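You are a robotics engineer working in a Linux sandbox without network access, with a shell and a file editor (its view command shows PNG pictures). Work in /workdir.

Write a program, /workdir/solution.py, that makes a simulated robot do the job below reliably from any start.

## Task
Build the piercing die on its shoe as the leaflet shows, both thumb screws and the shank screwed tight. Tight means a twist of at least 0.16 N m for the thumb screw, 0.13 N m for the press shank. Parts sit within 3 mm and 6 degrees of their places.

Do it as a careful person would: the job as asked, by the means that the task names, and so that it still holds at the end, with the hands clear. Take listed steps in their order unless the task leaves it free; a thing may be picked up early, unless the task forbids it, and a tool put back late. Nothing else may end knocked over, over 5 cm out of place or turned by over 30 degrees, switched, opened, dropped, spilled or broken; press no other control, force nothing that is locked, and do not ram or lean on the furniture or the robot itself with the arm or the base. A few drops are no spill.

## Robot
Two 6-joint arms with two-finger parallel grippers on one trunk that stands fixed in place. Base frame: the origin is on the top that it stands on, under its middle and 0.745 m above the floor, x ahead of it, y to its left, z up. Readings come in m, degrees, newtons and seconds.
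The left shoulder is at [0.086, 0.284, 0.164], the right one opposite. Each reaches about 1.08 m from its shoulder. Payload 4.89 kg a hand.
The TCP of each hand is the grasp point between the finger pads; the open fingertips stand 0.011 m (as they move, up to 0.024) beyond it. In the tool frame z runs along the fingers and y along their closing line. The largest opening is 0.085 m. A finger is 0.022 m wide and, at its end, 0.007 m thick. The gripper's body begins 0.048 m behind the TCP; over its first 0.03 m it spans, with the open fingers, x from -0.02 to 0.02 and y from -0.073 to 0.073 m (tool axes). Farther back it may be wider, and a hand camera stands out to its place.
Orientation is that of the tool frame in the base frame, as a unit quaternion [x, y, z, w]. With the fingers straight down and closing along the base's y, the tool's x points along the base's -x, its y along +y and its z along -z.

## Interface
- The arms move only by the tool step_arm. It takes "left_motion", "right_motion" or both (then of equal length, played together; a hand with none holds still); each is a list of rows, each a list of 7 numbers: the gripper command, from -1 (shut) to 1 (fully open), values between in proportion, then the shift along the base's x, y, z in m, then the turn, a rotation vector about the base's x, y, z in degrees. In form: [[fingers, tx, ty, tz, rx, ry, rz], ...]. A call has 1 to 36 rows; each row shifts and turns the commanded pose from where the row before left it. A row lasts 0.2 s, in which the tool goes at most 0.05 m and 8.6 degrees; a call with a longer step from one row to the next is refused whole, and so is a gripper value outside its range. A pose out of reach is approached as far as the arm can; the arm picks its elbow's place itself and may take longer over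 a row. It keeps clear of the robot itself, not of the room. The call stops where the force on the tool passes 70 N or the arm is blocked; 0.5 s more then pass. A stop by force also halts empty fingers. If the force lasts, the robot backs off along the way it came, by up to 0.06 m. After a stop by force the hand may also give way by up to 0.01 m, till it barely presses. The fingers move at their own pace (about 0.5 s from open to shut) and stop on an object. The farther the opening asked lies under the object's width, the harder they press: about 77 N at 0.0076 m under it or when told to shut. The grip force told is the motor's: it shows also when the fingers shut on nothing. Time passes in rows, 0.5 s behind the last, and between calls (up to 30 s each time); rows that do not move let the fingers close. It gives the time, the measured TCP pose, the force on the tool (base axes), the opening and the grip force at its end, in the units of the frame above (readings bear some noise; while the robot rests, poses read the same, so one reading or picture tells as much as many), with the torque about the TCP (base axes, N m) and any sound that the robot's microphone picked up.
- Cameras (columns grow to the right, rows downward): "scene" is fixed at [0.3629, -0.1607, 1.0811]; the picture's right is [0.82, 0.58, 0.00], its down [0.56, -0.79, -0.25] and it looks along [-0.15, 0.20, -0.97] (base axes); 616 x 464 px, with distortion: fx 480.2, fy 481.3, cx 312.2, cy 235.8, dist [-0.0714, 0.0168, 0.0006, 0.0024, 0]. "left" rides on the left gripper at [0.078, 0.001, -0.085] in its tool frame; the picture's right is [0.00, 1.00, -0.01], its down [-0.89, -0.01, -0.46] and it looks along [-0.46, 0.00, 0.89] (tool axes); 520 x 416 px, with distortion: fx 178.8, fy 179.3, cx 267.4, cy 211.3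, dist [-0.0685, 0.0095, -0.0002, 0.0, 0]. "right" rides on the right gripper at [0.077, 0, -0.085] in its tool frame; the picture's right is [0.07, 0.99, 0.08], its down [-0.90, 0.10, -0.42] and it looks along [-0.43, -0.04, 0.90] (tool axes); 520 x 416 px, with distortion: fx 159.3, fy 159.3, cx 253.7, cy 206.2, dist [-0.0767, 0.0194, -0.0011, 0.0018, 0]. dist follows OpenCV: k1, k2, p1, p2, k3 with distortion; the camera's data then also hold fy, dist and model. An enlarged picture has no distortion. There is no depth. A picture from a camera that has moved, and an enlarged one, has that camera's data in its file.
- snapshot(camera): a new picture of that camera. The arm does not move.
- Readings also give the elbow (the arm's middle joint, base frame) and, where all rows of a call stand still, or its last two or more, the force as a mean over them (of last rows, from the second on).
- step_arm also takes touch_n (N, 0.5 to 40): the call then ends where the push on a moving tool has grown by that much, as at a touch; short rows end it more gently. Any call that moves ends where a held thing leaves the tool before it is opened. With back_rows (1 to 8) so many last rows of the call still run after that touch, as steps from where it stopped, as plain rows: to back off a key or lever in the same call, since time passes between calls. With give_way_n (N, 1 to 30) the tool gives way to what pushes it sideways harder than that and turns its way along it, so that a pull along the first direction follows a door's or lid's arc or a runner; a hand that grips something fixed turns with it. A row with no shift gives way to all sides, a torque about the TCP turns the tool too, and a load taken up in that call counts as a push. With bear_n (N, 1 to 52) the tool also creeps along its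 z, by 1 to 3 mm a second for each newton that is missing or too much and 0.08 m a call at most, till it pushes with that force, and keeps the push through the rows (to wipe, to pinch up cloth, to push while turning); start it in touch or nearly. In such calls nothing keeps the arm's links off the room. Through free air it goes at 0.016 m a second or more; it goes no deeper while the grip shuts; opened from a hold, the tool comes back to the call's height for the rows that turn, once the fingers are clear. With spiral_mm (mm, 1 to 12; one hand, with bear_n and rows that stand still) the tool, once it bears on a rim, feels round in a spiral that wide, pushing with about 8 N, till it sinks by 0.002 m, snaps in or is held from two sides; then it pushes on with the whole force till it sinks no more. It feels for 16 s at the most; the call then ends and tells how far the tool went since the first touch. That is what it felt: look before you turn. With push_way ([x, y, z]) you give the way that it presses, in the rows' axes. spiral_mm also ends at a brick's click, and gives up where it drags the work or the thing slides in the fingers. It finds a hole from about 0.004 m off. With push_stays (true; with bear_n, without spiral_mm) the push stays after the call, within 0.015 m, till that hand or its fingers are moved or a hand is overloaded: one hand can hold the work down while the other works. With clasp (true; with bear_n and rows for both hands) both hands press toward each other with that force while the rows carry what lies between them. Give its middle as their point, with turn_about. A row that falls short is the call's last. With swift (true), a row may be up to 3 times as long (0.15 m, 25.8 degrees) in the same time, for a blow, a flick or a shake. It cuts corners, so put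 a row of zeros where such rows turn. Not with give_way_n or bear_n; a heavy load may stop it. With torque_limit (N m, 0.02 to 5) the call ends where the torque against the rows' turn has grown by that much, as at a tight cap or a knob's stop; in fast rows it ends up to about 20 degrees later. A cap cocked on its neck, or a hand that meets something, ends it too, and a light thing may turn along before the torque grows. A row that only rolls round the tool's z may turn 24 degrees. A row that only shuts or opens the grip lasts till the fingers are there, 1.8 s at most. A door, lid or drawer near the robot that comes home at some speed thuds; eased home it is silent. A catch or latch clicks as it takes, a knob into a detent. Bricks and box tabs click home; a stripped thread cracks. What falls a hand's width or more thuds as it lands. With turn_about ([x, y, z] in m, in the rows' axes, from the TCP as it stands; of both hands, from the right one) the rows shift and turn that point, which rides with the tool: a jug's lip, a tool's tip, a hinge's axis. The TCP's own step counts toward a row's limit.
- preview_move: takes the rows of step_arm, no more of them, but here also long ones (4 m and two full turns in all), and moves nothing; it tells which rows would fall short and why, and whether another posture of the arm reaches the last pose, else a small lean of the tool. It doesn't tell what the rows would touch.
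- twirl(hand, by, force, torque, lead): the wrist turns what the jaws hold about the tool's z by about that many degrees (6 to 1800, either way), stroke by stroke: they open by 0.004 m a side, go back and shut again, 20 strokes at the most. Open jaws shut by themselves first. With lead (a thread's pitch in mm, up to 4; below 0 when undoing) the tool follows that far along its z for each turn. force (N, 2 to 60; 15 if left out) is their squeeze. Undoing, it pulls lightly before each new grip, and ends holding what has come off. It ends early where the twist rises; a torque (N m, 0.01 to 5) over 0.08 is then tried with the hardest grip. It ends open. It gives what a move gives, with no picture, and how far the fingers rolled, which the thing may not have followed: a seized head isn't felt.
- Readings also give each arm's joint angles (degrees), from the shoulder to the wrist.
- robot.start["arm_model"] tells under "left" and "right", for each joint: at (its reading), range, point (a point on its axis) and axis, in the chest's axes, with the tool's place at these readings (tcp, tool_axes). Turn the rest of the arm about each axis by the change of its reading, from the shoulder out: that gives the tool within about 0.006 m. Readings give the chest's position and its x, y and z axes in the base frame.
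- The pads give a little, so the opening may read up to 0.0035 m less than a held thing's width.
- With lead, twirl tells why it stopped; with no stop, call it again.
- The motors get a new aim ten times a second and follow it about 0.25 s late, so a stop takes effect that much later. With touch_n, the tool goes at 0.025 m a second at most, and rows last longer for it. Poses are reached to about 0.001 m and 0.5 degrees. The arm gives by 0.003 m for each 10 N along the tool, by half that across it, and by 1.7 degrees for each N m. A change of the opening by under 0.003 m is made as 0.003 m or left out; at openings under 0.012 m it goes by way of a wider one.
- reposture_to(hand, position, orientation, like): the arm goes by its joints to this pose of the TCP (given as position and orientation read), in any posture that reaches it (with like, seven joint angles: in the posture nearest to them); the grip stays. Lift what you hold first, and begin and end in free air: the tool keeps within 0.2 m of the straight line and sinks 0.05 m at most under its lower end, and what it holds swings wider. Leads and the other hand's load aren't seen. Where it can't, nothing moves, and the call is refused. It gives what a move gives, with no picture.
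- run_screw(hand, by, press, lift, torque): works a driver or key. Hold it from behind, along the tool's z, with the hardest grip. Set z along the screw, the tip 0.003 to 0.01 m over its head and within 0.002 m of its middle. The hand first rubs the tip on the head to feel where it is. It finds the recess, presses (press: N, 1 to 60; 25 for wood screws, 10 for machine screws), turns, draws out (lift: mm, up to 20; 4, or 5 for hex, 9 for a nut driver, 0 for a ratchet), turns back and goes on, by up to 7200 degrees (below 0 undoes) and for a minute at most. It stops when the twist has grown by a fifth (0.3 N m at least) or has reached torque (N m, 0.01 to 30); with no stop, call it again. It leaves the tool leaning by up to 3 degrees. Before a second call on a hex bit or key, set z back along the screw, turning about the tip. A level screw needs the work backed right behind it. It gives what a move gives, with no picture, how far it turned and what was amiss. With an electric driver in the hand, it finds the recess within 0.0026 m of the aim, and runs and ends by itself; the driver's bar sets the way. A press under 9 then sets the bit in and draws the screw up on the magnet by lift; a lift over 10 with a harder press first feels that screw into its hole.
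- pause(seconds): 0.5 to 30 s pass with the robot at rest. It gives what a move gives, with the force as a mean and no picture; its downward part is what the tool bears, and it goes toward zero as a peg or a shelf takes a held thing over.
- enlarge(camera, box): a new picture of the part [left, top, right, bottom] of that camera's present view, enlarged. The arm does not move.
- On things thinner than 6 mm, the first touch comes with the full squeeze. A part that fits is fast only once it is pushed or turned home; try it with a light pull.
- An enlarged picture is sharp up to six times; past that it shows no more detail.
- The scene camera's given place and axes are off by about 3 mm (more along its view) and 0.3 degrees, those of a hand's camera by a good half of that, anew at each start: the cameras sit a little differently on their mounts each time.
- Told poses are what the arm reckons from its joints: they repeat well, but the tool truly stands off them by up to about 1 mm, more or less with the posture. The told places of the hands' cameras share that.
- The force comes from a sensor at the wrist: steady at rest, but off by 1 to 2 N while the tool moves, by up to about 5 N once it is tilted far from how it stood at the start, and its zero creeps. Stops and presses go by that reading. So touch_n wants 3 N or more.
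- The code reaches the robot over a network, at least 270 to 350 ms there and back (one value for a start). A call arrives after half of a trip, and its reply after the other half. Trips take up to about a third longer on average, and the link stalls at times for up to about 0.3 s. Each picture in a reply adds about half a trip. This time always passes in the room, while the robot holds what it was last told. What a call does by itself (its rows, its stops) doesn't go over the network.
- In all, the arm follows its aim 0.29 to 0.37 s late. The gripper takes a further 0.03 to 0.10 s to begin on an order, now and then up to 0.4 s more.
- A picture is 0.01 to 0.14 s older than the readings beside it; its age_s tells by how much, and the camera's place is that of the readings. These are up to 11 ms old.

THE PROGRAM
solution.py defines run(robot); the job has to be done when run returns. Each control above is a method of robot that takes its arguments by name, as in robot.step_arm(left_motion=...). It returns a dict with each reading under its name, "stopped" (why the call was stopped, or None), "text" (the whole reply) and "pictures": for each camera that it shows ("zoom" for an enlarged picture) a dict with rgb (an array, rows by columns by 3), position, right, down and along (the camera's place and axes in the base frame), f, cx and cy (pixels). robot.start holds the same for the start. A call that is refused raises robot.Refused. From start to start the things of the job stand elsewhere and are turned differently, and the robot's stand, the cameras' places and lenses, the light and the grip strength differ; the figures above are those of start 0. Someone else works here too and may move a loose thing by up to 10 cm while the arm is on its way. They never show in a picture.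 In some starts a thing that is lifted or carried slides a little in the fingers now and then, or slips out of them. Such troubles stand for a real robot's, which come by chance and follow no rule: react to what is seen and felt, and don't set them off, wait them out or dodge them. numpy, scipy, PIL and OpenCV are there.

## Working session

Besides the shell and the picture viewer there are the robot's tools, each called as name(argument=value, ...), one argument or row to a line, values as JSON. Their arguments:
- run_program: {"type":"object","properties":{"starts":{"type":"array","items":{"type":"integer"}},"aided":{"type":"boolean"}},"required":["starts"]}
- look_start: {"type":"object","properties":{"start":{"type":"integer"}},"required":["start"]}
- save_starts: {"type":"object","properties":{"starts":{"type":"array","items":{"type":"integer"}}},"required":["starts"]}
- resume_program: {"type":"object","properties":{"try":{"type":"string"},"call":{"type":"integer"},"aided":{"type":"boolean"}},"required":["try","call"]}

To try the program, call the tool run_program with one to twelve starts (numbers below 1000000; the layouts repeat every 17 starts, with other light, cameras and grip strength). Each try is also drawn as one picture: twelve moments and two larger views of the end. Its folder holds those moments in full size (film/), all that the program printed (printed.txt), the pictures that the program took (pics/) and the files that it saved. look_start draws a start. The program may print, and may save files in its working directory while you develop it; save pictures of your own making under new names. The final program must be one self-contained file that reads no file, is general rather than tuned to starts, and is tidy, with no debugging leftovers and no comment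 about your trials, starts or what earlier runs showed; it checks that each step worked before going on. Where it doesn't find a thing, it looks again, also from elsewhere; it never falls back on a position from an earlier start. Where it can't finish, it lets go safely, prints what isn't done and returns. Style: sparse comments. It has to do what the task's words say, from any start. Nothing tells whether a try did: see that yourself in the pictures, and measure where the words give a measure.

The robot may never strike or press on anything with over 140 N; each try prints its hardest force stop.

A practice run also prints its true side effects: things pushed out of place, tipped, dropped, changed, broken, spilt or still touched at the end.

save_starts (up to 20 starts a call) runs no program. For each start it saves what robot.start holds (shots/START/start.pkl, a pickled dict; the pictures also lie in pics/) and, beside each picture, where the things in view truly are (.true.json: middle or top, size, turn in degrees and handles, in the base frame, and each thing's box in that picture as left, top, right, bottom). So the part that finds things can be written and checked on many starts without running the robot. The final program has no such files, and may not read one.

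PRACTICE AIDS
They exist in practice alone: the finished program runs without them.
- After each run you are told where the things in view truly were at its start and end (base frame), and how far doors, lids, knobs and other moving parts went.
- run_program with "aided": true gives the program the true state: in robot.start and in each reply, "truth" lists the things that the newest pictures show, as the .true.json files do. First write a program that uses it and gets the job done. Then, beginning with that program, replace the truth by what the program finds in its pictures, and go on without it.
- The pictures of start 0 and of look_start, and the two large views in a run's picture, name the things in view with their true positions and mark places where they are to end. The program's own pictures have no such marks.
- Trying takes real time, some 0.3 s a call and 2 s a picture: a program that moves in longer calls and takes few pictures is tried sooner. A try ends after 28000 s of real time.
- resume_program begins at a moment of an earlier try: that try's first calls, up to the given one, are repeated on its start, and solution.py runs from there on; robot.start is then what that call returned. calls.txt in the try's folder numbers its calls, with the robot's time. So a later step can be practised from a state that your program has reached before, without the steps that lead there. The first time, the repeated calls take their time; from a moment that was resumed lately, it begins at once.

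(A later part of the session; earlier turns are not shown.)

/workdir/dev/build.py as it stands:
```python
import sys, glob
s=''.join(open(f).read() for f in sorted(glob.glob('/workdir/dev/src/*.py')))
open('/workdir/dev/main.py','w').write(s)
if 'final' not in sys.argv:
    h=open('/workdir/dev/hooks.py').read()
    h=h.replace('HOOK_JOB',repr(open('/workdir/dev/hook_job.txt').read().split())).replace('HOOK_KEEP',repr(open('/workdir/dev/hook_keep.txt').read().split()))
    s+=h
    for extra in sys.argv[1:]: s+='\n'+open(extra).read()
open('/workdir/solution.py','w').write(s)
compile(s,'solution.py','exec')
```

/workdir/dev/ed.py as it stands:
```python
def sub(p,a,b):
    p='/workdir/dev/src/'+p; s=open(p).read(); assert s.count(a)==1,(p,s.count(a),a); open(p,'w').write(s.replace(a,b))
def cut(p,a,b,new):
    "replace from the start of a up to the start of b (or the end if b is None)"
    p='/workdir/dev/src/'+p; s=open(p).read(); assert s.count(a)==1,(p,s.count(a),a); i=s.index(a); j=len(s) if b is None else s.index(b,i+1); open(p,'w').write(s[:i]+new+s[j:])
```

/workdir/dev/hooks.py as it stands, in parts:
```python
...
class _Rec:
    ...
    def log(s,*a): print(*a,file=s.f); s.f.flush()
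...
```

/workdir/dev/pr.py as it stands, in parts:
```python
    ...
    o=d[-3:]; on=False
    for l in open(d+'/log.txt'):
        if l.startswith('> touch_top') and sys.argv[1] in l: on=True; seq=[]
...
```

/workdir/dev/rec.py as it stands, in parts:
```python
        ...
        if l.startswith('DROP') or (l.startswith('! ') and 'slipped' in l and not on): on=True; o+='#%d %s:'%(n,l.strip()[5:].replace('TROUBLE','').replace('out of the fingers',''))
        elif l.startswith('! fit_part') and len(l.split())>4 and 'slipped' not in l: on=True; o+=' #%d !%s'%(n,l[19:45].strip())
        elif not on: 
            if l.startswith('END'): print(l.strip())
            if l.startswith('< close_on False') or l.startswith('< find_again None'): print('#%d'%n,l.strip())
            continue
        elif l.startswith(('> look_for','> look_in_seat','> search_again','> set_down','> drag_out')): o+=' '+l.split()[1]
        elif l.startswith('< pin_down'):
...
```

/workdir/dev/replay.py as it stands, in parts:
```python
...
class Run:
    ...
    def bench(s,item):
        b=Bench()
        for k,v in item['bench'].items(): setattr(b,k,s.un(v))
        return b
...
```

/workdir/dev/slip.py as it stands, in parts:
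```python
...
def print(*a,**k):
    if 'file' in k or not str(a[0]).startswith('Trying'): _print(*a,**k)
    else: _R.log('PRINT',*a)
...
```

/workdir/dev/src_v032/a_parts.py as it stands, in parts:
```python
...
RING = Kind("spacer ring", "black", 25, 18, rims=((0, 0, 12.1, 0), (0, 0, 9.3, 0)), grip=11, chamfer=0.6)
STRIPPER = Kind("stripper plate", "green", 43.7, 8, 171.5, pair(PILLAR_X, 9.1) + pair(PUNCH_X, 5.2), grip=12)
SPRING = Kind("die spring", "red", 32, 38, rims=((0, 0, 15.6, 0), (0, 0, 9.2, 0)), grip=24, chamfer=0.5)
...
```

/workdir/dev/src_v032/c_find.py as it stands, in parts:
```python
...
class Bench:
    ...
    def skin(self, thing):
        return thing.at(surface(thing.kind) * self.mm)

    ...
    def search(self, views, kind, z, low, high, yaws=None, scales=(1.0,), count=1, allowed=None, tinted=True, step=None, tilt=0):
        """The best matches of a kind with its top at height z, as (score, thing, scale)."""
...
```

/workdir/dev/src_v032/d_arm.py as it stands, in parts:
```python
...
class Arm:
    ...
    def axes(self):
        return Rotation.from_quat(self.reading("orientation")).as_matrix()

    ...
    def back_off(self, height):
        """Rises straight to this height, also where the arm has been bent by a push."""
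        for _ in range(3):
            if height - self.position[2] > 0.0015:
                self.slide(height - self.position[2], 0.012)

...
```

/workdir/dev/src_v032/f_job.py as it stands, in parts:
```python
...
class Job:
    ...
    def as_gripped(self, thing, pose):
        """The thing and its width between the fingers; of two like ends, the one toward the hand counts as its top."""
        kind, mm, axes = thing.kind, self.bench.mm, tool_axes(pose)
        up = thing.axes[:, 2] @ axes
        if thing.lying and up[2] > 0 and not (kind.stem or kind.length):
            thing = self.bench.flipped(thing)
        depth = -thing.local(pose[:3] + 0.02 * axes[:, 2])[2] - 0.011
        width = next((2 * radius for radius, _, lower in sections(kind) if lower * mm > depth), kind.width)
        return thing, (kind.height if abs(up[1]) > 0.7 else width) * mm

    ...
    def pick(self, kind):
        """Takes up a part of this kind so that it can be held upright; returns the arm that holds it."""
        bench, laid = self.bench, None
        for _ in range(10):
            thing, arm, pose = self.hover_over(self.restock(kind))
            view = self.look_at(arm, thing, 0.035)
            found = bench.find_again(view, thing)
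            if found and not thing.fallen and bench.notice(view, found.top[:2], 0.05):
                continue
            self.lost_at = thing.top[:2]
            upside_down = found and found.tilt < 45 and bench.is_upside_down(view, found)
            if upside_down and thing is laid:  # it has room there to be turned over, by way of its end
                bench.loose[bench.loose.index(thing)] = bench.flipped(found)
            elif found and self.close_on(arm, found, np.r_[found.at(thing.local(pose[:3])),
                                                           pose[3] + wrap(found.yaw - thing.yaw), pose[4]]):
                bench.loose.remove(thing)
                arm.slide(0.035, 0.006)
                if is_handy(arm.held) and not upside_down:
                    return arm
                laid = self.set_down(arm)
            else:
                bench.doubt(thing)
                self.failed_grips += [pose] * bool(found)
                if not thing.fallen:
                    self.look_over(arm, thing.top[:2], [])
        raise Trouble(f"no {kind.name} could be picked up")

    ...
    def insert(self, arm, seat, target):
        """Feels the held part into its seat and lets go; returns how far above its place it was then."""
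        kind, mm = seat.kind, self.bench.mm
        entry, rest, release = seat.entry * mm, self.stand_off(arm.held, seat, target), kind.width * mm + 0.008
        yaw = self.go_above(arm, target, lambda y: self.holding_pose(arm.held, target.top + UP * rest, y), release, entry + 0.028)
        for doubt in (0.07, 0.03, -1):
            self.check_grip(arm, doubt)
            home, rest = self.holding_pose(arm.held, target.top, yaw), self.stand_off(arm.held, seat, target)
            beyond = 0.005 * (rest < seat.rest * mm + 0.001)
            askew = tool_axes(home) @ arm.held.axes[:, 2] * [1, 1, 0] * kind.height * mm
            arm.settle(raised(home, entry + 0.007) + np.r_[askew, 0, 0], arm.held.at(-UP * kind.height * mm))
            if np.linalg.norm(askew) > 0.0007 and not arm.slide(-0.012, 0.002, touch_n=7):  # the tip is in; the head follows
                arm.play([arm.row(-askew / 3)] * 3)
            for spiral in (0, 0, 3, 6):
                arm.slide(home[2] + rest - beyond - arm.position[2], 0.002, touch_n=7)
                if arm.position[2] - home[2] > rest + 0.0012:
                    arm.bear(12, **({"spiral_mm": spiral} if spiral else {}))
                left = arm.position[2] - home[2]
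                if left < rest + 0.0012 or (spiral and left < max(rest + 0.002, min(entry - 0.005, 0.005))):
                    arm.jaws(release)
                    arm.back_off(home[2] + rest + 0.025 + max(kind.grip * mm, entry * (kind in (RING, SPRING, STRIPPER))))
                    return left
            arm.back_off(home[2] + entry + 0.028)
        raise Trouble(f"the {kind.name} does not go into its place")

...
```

```bash
cd /workdir && python3 - <<'EOF'
exec(open('dev/ed.py').read())
sub('f_job.py','''        return thing, (kind.height if abs(up[1]) > 0.7 else width) * mm''','''        return thing, np.ptp(self.bench.skin(thing) @ axes[:, 1]) if abs(up[1]) > 0.7 else width * mm''')
sub('f_job.py','''arm.back_off(home[2] + rest + 0.025 + max(kind.grip * mm, entry * (kind in (RING, SPRING, STRIPPER))))''',
'''arm.back_off(target.top[2] + rest + 0.049 + (entry - kind.grip * mm) * (kind in (RING, SPRING, STRIPPER)))''')
import glob,re,collections
for d in sorted(glob.glob('runs/025*')+glob.glob('runs/028*')+glob.glob('runs/032*')):
    L=open(d+'/log.txt').read().split('\n'); c=collections.Counter(); last=''
    for l in L:
        if l.startswith('! fit_part') or l.startswith('! tighten'): c[l.split('TROUBLE ')[1].replace('the ','').replace(' out of fingers','')[:34]]+=1
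        if l.startswith('< close_on False'): c['missed grip']+=1
        if l.startswith('> set_down'): c['set_down']+=1
        if l.startswith('> drag_out'): c['drag']+=1
        if l.startswith('> look_for'): c['look']+=1
        if l.startswith('< find_again None'): c['again None']+=1
        m=re.search(r" g0\.0 .*touch_n.* o([\d.]+)/",l)
        if m and float(m[1])>2: c['SHUT ON SOMETHING']+=1
    if c: print(d[-3:],dict(c))
EOF
```

```text
170 {'gauge pin slipped': 1, 'look': 2, 'set_down': 2, 'again None': 1}
171 {'again None': 1}
172 {'spacer ring slipped': 2, 'look': 2, 'set_down': 1, 'thumb screw does not get tight': 10}
173 {'again None': 1}
176 {'again None': 1}
178 {'die spring slipped': 1, 'look': 1}
179 {'again None': 1, 'die spring slipped': 1, 'look': 1}
181 {'again None': 1}
183 {'again None': 1}
185 {'guide pillar slipped': 1, 'look': 1}
187 {'again None': 1}
189 {'guide pillar slipped': 1, 'look': 2, 'spacer ring slipped': 1, 'again None': 1}
191 {'punch plate slipped': 1, 'look': 6, 'drag': 1, 'no hand can get at punch plate': 1, 'missed grip': 4}
203 {'press shank slipped': 1, 'look': 1}
206 {'die button slipped': 1, 'look': 1}
207 {'again None': 1, 'die spring slipped': 1, 'look': 2, 'thumb screw slipped': 1}
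209 {'die button slipped': 1, 'look': 4, 'again None': 1, 'punch plate slipped': 1}
210 {'guide pillar slipped': 1, 'look': 2, 'SHUT ON SOMETHING': 1, 'guide pillar does not sit in its p': 1, 'again None': 1, 'set_down': 1}
211 {'again None': 1}
212 {'thumb screw slipped': 2, 'look': 61, 'missed grip': 18, 'no thumb screw could be picked up': 1, 'set_down': 1}
213 {'again None': 1}
214 {'again None': 1, 'die spring slipped': 1, 'look': 1, 'set_down': 1}
215 {'die button slipped': 2, 'look': 2, 'set_down': 1}
```

```bash
cd /workdir && python3 dev/build.py final && rm -rf __pycache__ && wc -l solution.py && python3 -c "import ast,sys; ast.parse(open('solution.py').read()); print('ok')" && grep -n "^import\|^from\|open(\|pickle\|log(" solution.py | head -30
```

```text
1878 solution.py
ok
2:from collections import Counter
3:from contextlib import suppress
4:from dataclasses import dataclass, field, replace
5:from functools import cache, partial
6:from itertools import product
8:import cv2
9:import numpy as np
10:from scipy.optimize import least_squares
11:from scipy.spatial import KDTree
12:from scipy.spatial.distance import cdist
13:from scipy.spatial.transform import Rotation
106:        self.log = np.log(self.rgb + 25)
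```

```bash
cd /workdir && cp solution.py dev/solution_v033.py && diff -r dev/src dev/src_v032 | head -60
```

```text
diff -r dev/src/f_job.py dev/src_v032/f_job.py
271c271
<         return thing, np.ptp(self.bench.skin(thing) @ axes[:, 1]) if abs(up[1]) > 0.7 else width * mm
---
>         return thing, (kind.height if abs(up[1]) > 0.7 else width) * mm
500c500
<                     arm.back_off(target.top[2] + rest + 0.049 + (entry - kind.grip * mm) * (kind in (RING, SPRING, STRIPPER)))
---
>                     arm.back_off(home[2] + rest + 0.025 + max(kind.grip * mm, entry * (kind in (RING, SPRING, STRIPPER))))
```

```bash
cd /workdir && sed -n 1,330p dev/src/f_job.py
```

```text
# ---------------------------------------------------------------- the job


@dataclass(frozen=True)
class Seat:
    """Where a part ends, in drawing units in the shoe's frame."""

    kind: Kind
    x: float
    y: float
    top: float
    entry: float  # how far above this it meets its hole or pillar
    rest: float = 0  # how far above this it stays till it is pressed or screwed home
    drop: float = 0  # how far above this it is let go, where the fingers have no room


def both(kind, x, top, entry, **more):
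    return [Seat(kind, side * x, 0, top, entry, **more) for side in (-1, 1)]


PUNCH_PLATE_SEAT, TOP_PLATE_SEAT = Seat(PUNCH_PLATE, 0, 0, 74, 18), Seat(TOP_PLATE, 0, 0, 88, 10)
LEAFLET = [
    both(BUTTON, PUNCH_X, 12, 12, rest=9) + [Seat(PIN, x, y, 17.6, 12.4) for x, y in PIN_SEATS],
    both(PILLAR, PILLAR_X, 82, 26),
    both(RING, PILLAR_X, 18, 82, drop=5),
    [Seat(STRIPPER, 0, 0, 26, 64, drop=5)],
    both(SPRING, PILLAR_X, 64, 56),
    [PUNCH_PLATE_SEAT],
    both(PUNCH, PUNCH_X, 84, 52),
    [TOP_PLATE_SEAT],
    both(SCREW, SCREW_X, 108, 19.5, rest=5.5),
    [Seat(SHANK, 0, 0, 130, 8, rest=7)],
]
STEEPEST = 52  # the most that the hand is pitched
SEARCH_SPOTS = np.array([(0.25, 0), (0.25, 0.27), (0.25, -0.27), (0.03, 0.19), (0.03, -0.19)])


def raised(pose, rise):
    return pose + np.r_[0, 0, rise, 0, 0]


def hold_angle(up):
    """The pitch at which a held part stands upright; `up` is its axis in the tool frame. Held by its ends, it never does."""
    return 90 if abs(up[1]) > 0.7 else np.degrees(np.arctan2(up[0], -up[2]))


def grip_depth(kind):
    return min(kind.grip, sections(kind)[0][2]) / 2


def grips(thing):
    """How a thing may be taken: the hand's turn against it, its pitch, its offset and how unsure that grip is."""
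    kind = thing.kind
    if thing.tilt < 45:
        return [(0, pitch, (x, 0, 0), abs(x) / 4) for pitch in (0, -10, 10, -20, 20) for x in [0] + [-28, 28] * bool(kind.length)]
    if kind.length:
        return [(0, -45 if thing.lying else 45, (0, 0, 0), 0)]
    top, middle, foot = grip_depth(kind) - np.array([0, 0.5, 1]) * kind.height
    options = [(0, pitch, (0, 0, z), 0) for pitch in (0, -20, 20, 30, 40, 45) for z in [0] + [middle] * (kind is PILLAR)]
    if thing.lying:  # by one end, or end to end, for where it lies against something
        edge = sections(kind)[-1][0] + 6
        options += [(0, pitch, (0, 0, foot + z), toll) for pitch in (-15, 15) for z, toll in ((6, 2), (-5, 6))]
        for shift in (0, -2.5, 2.5):
            options += [(0, 0, (0, shift, z), toll + abs(shift))
                        for z, toll in ((0, 1), (foot + 6, 2), (top + 5, 6), (foot - 5, 6))]
            options += [(90, 0, (0, y, middle + shift), abs(y) / 3 + abs(shift))
                        for y in (0, -7, 7, -edge, edge) if kind is not PILLAR]
    return options


def is_handy(held):
    """Whether a part can be built in as it is held."""
    hold = abs(hold_angle(held.axes[:, 2]))
    return hold < 25 and abs(held.top[0]) < 0.04 if held.kind.length else hold < STEEPEST + 2


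class Job:
    def __init__(self, robot):
        self.robot = robot
        self.bench = Bench()
        self.mover = Mover(robot, self.bench)
        self.shoe_for = {}
        self.deck = Thing(PUNCH_PLATE, np.zeros(3))  # how the uppermost plate lies in the shoe's frame
        self.taken = None  # the held part as it stood
        self.lost_at = SEARCH_SPOTS[0]
        self.faint = []  # what may be a lost part, if nothing likelier turns up
        self.failed_grips = []
        self.fitted = {}
        self.tight = set()

    # ---- getting to know the bench

    def find_shoe(self, arm):
        bench = self.bench
        for y, yaw in ((0, 60), (0.13, 60), (-0.13, 20), (0, -20)):
            if self.mover.try_visit(arm, WIDEST, np.r_[(0.2, y, 0.22) + 0.05 * turn(yaw)[:, 0], yaw, 0]):
                view = arm.look(around((0.18, y, 0.02), 0.18))
                score, shoe, scale = bench.search([view], SHOE, 0.025, (0.08, y - 0.1), (0.3, y + 0.1), np.arange(66, 115, 1.5),
                                                  np.arange(0.92, 1.09, 0.02), tinted=False)[0]
                if score > 0.55:
                    bench.shoe, bench.mm = shoe, bench.mm * scale
                    return
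        raise Trouble("the shoe was not found")

    def feel_shoe(self, arm):
        """The height of the shoe's top, by a light touch."""
        spot = self.bench.shoe.at(np.array([0, -36, 0]) * self.bench.mm)
        arm.asked = 0.0
        self.mover.travel(arm, np.r_[spot + UP * (tip_reach(0) + 0.018), arm.side * 90, 0])
        arm.jaws(0.0)
        if not arm.slide(-0.04, 0.001, touch_n=4):
            raise Trouble("the shoe was not felt")
        height = arm.position[2] - tip_reach(0)
        arm.slide(0.03, 0.02)
        arm.asked = WIDEST
        return height

    def calibrate(self, arm):
        """Measures the shoe and this hand's camera mount together, from views all round."""
        bench = self.bench
        self.mover.bring_in(arm, bench.shoe.top[:2])
        height = self.feel_shoe(arm)
        guess = Thing(SHOE, np.r_[bench.shoe.top[:2], height], bench.shoe.axes)
        model, views, marks = top_edges(SHOE), [], []
        for yaw, aside, rise in ((90, 0.02, 0.09), (150, 0.07, 0.17), (210, 0.03, 0.11), (30, 0.07, 0.11), (-50, 0.04, 0.13)):
            yaw *= arm.side
            self.mover.travel(arm, np.r_[guess.top + turn(yaw) @ (aside, 0, rise), yaw, 0])
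            view = arm.look(guess.at(corners(SHOE) * bench.mm * 1.2))
            score, shoe, scale = bench.search([view], SHOE, height, guess.top[:2] - 0.015, guess.top[:2] + 0.015,
                                              guess.yaw + np.arange(-2, 2.1), np.arange(0.94, 1.065, 0.012),
                                              tinted=False, step=0.001)[0]
            if score > 0.5:
                def flat(p, _=None):
                    return placed(model, (p[0], p[1], height), turn(p[2]), p[3])

                p = fit([view], flat, [*shoe.top[:2], shoe.yaw, bench.mm * scale], [0.003, 0.003, 2, 2e-5])[0]
                views.append(view)
                marks.append(view.project(flat(p)[::8, :3]))
        if len(views) < 4:
            raise Trouble(f"the {arm.name} camera did not see the shoe well enough")

        def joint(p, view):
            view.correct(p[4:])
            return placed(model, (p[0], p[1], height), turn(p[2]), p[3])

        def misses(change):
            seen = [view.project(joint(start + change * spread, view)[::8, :3]) for view in views]
            return np.r_[(np.array(seen) - marks).ravel(), change]

        start = np.r_[guess.top[:2], guess.yaw, bench.mm, np.zeros(6)]
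        spread = np.array([0.02, 0.02, 5, 5e-5] + [0.002] * 3 + [0.004] * 3)
        p = start + least_squares(misses, np.zeros(10)).x * spread
        p = fit(views, joint, p, spread, (0.001, 0.0006))[0]
        arm.fix, bench.mm = p[4:], p[3]
        bench.shoe = self.shoe_for[arm] = Thing(SHOE, np.r_[p[:2], height], turn(p[2]))
        face = bench.shoe.at(face_points(SHOE)[:, :3] * bench.mm)
        bench.white = np.median(np.vstack([sample(v.log, v.project(face)[None])[0][v.sees(face)] for v in views]), axis=0)

    def look_over(self, arm, xy, views, turned=0):
        """Looks down on the bench about xy, from as nearly above it as the arm gets."""
        yaw = arm.side * (90 + turned)
        for short in (0, 0.05, 0.1, 0.16):
            stand = xy + short * unit((0.3, 0.1 * arm.side) - xy) + 0.03 * turn(yaw)[:2, 0]
            if self.mover.try_visit(arm, WIDEST, np.r_[stand, 0.23, yaw, 0]):
                views.append(arm.look(around((*xy, 0.02), 0.18)))
                self.bench.update(views, xy - 0.19, xy + 0.19)
                return

    def views_of(self, point, radius, rise):
        """Pictures of the place about a point from up to three sides, all by one hand."""
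        mover, xy, views = self.mover, point[:2], []
        points, fixtures = mover.obstacles(), mover.fixtures()
        for arm in sorted(mover.arms, key=lambda arm: 0.25 * (arm in mover.folded) - arm.side * xy[1]):
            views, (yaws, centre) = [], mover.yaws(arm, xy)
            for short, yaw in product((0, 0.04, 0.08, 0.13), sorted(yaws[::3], key=lambda yaw: abs(yaw - centre))):
                pose = np.r_[xy + short * unit((0.3, 0) - xy) + 0.025 * turn(yaw)[:2, 0], point[2] + rise, yaw, 0]
                while hand_gap(pose, WIDEST, points) < 0.02:
                    pose[2] += 0.01
                eye = pose[:3] + tool_axes(pose) @ arm.eye
                new = len(views) < 3 and all(np.linalg.norm((eye - view.place)[:2]) > 0.07 for view in views)
                if new and hand_gap(pose, WIDEST, fixtures) > 0.03 and mover.try_visit(arm, WIDEST, pose):
                    views.append(arm.look(around(point, radius)))
            if len(views) > 1:
                break
        return views

    def survey(self, arm, turned=0):
        """Looks over the middle of the bench and the other arm's half of it; a turned survey goes farther out."""
        views = []
        for x, y in [(0.27, 0.04), (0.27, 0.29)] + [(0.32, 0.5)] * bool(turned) + [(0.05, 0.21)]:
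            self.look_over(arm, np.array([x, arm.side * y]), views, turned)

    def search_again(self):
        """Looks for missing parts from other places."""
        mover = self.mover
        for turned in (55, -45):
            for arm in (mover.working, mover.other(mover.working)):
                if self.bench.missing():
                    self.survey(arm, turned)

    def take_stock(self):
        for arm in sorted(self.mover.arms, key=lambda arm: -arm.polar(arm.position)[0]):
            self.mover.fold(arm)
        self.find_shoe(self.mover.arms[0])
        for arm in self.mover.arms:
            self.calibrate(arm)
            self.survey(arm)
        self.search_again()

    # ---- lost parts

    def close_views(self, thing):
        return self.views_of(self.bench.middle(thing),
                             max(thing.kind.length, thing.kind.height) * self.bench.mm / 2 + 0.025, 0.12)

    def look_closely(self, guess):
        views = self.close_views(guess)
        self.bench.fade_known(views)
        return self.bench.pin_down(views, guess) if views else None

    def look_for(self, kind, xy):
        """Looks about xy for a part that may lie anyhow, and checks the likeliest places from close by."""
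        bench, weight, checked, found = self.bench, self.bench.weight, [], []
        views = self.views_of(np.r_[xy, bench.level + 0.015], 0.16, 0.2)
        bench.update(views, xy - 0.19, xy + 0.19)
        bench.loose = [t for t in bench.loose if t.kind is not kind or t.fallen or t.trust > 0.72]
        if kind not in bench.missing() or not views:
            return
        bench.fade_known(views)
        for guess in sorted(bench.find_fallen(views, kind, xy, 0.19), key=weight, reverse=True):
            worth_it = len(checked) < 3 and weight(guess) > max([0.2] + [weight(t) - 0.1 for t in found])
            if worth_it and all(bench.apart(guess, t) > 0.03 for t in checked):
                checked.append(guess)
                found += filter(None, [self.look_closely(guess)])
        bench.loose += sorted((t for t in found if weight(t) > 0.33), key=weight)[-1:]
        self.faint += found

    def look_in_seat(self, seat):
        target = self.seat_for(self.mover.working, seat)
        views = self.close_views(target)
        if views and (thing := self.bench.trace(views, target, (0.0005, 0.0005, 0.003, 1, 1, 1))).trust > 0.55:
            self.bench.loose.append(thing)

    def restock(self, kind):
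        """Looks for what is missing of a kind: where a part was lost, in its seats, then all over the bench."""
        searches = [partial(self.look_for, kind, self.lost_at)]
        searches += [partial(self.look_in_seat, s) for seats in LEAFLET for s in seats if s.kind is kind and s not in self.fitted]
        searches += [self.search_again]
        searches += [partial(self.look_for, kind, xy)
                     for xy in sorted(SEARCH_SPOTS, key=lambda xy: np.linalg.norm(xy - self.lost_at))]
        self.faint = []
        for search in searches:
            if kind in self.bench.missing():
                search()
        if not self.bench.stock(kind):
            self.bench.loose += sorted(self.faint, key=self.bench.weight)[-1:]
        if not self.bench.stock(kind):
            raise Trouble(f"no {kind.name} was found")
        return self.bench.stock(kind)

    # ---- picking

    def as_gripped(self, thing, pose):
        """The thing and its width between the fingers; of two like ends, the one toward the hand counts as its top."""
        kind, mm, axes = thing.kind, self.bench.mm, tool_axes(pose)
        up = thing.axes[:, 2] @ axes
        if thing.lying and up[2] > 0 and not (kind.stem or kind.length):
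            thing = self.bench.flipped(thing)
        depth = -thing.local(pose[:3] + 0.02 * axes[:, 2])[2] - 0.011
        width = next((2 * radius for radius, _, lower in sections(kind) if lower * mm > depth), kind.width)
        return thing, np.ptp(self.bench.skin(thing) @ axes[:, 1]) if abs(up[1]) > 0.7 else width * mm

    def grip_pose(self, thing, yaw, pitch=0, offset=(0, 0, 0)):
        """The pose that takes a thing by its top, or so far off it; a fallen one goes between the pads' lowest corners."""
        kind, mm, pose = thing.kind, self.bench.mm, np.r_[thing.top, yaw, pitch]
        thing, width = self.as_gripped(thing, pose)
        axes = tool_axes(pose)
        if thing.tilt < 45:
            depth = (min(kind.grip, kind.height - 1.7) if thing.fallen else kind.grip) / 2
            point, up = thing.at((offset - UP * depth) * mm), thing.axes[:, 2] @ axes
            aside, overlap = 0, (depth * mm - 0.011 * abs(up[0])) / -up[2]
        else:
            point = thing.at((offset - UP * grip_depth(kind)) * mm)
            overlap = min((point[2] - self.bench.skin(thing)[:, 2].min() - 0.0012) / np.abs(axes[2]).sum(), 0.008)
            aside = np.sign(pitch) * (overlap - 0.011)
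        return np.r_[point - axes @ (aside, 0, tip_reach(width) - overlap), yaw, pitch]

    def grasps(self, thing):
        """Ways to take the thing, as (cost, arm, pose, opening)."""
        kind, mover, xy = thing.kind, self.mover, thing.top[:2]
        points, fixtures = mover.obstacles(thing), mover.fixtures()
        arms = [arm for arm in mover.arms if mover.way_for(arm, xy)[1] >= 0.19]
        for arm, (across, pitch, offset, toll) in product(arms, grips(thing)):
            yaws, centre = mover.yaws(arm, xy, thing.yaw + across if kind.length or 10 < thing.tilt < 170 else None)
            for pose in (self.grip_pose(thing, yaw, pitch, offset) for yaw in yaws):
                gripped, width = self.as_gripped(thing, pose)
                hold, opening = abs(hold_angle(gripped.axes[:, 2] @ tool_axes(pose))), width + (0.008 if thing.lying else 0.012)
                if hold > (140 if thing.overturned else 50):
                    continue
                if not all(mover.arm_is_clear(arm, raised(pose, rise)) for rise in (0, 0.04 + kind.height * self.bench.mm)):
                    continue
                gap = min(side_gap(raised(pose, rise), opening, points) for rise in (0.002 * thing.fallen, 0.02))
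                room = min(hand_gap(raised(pose, rise), opening, fixtures) for rise in (0, 0.06))
                if gap > 0.0005 and room > 0:
                    failures = sum((np.abs(pose - failed) < (0.01, 0.01, 0.01, 25, 15)).all() for failed in self.failed_grips)
                    cramped = not mover.arm_is_clear(arm, np.r_[pose[:2], 0.17, pose[3:]])
                    cost = toll + np.hypot(pose[4], hold) / 7 + abs(pose[3] - centre) / 300 + 1.5 * (arm in mover.folded)
                    cost += (5 * (failures + int(cramped) + (hold > STEEPEST) + ramp(room, 0.045, 0) ** 2)
                             + 6 * ramp(gap, 0.012, 0) ** 2)
                    yield cost, arm, pose, opening

    def hover_over(self, things):
        """Brings a hand above one of the things, first any that may be in the way; returns it, the arm and the grip pose."""
        def order(option):
            cost, *_, thing = option
            return not (thing.fallen or self.bench.covers(self.bench.shoe, thing.top[:2])), cost

        tries, options = Counter(), [(*grasp, thing) for thing in things for grasp in self.grasps(thing)]
        for _, arm, pose, opening, thing in sorted(options, key=order):
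            key = thing, arm, pose[3] // 60, pose[4]
            tries[key] += 1
            if tries[key] < 3 and self.mover.try_visit(arm, opening, raised(pose, thing.kind.grip * self.bench.mm + 0.025), pose):
                return thing, arm, pose
        self.lost_at = things[0].top[:2]
        self.bench.doubt(things[0])
        if things[0].trust > 0.5:
            self.drag_out(things[0])
        raise Trouble(f"no hand can get at the {things[0].kind.name}")

    def drag_out(self, thing):
```

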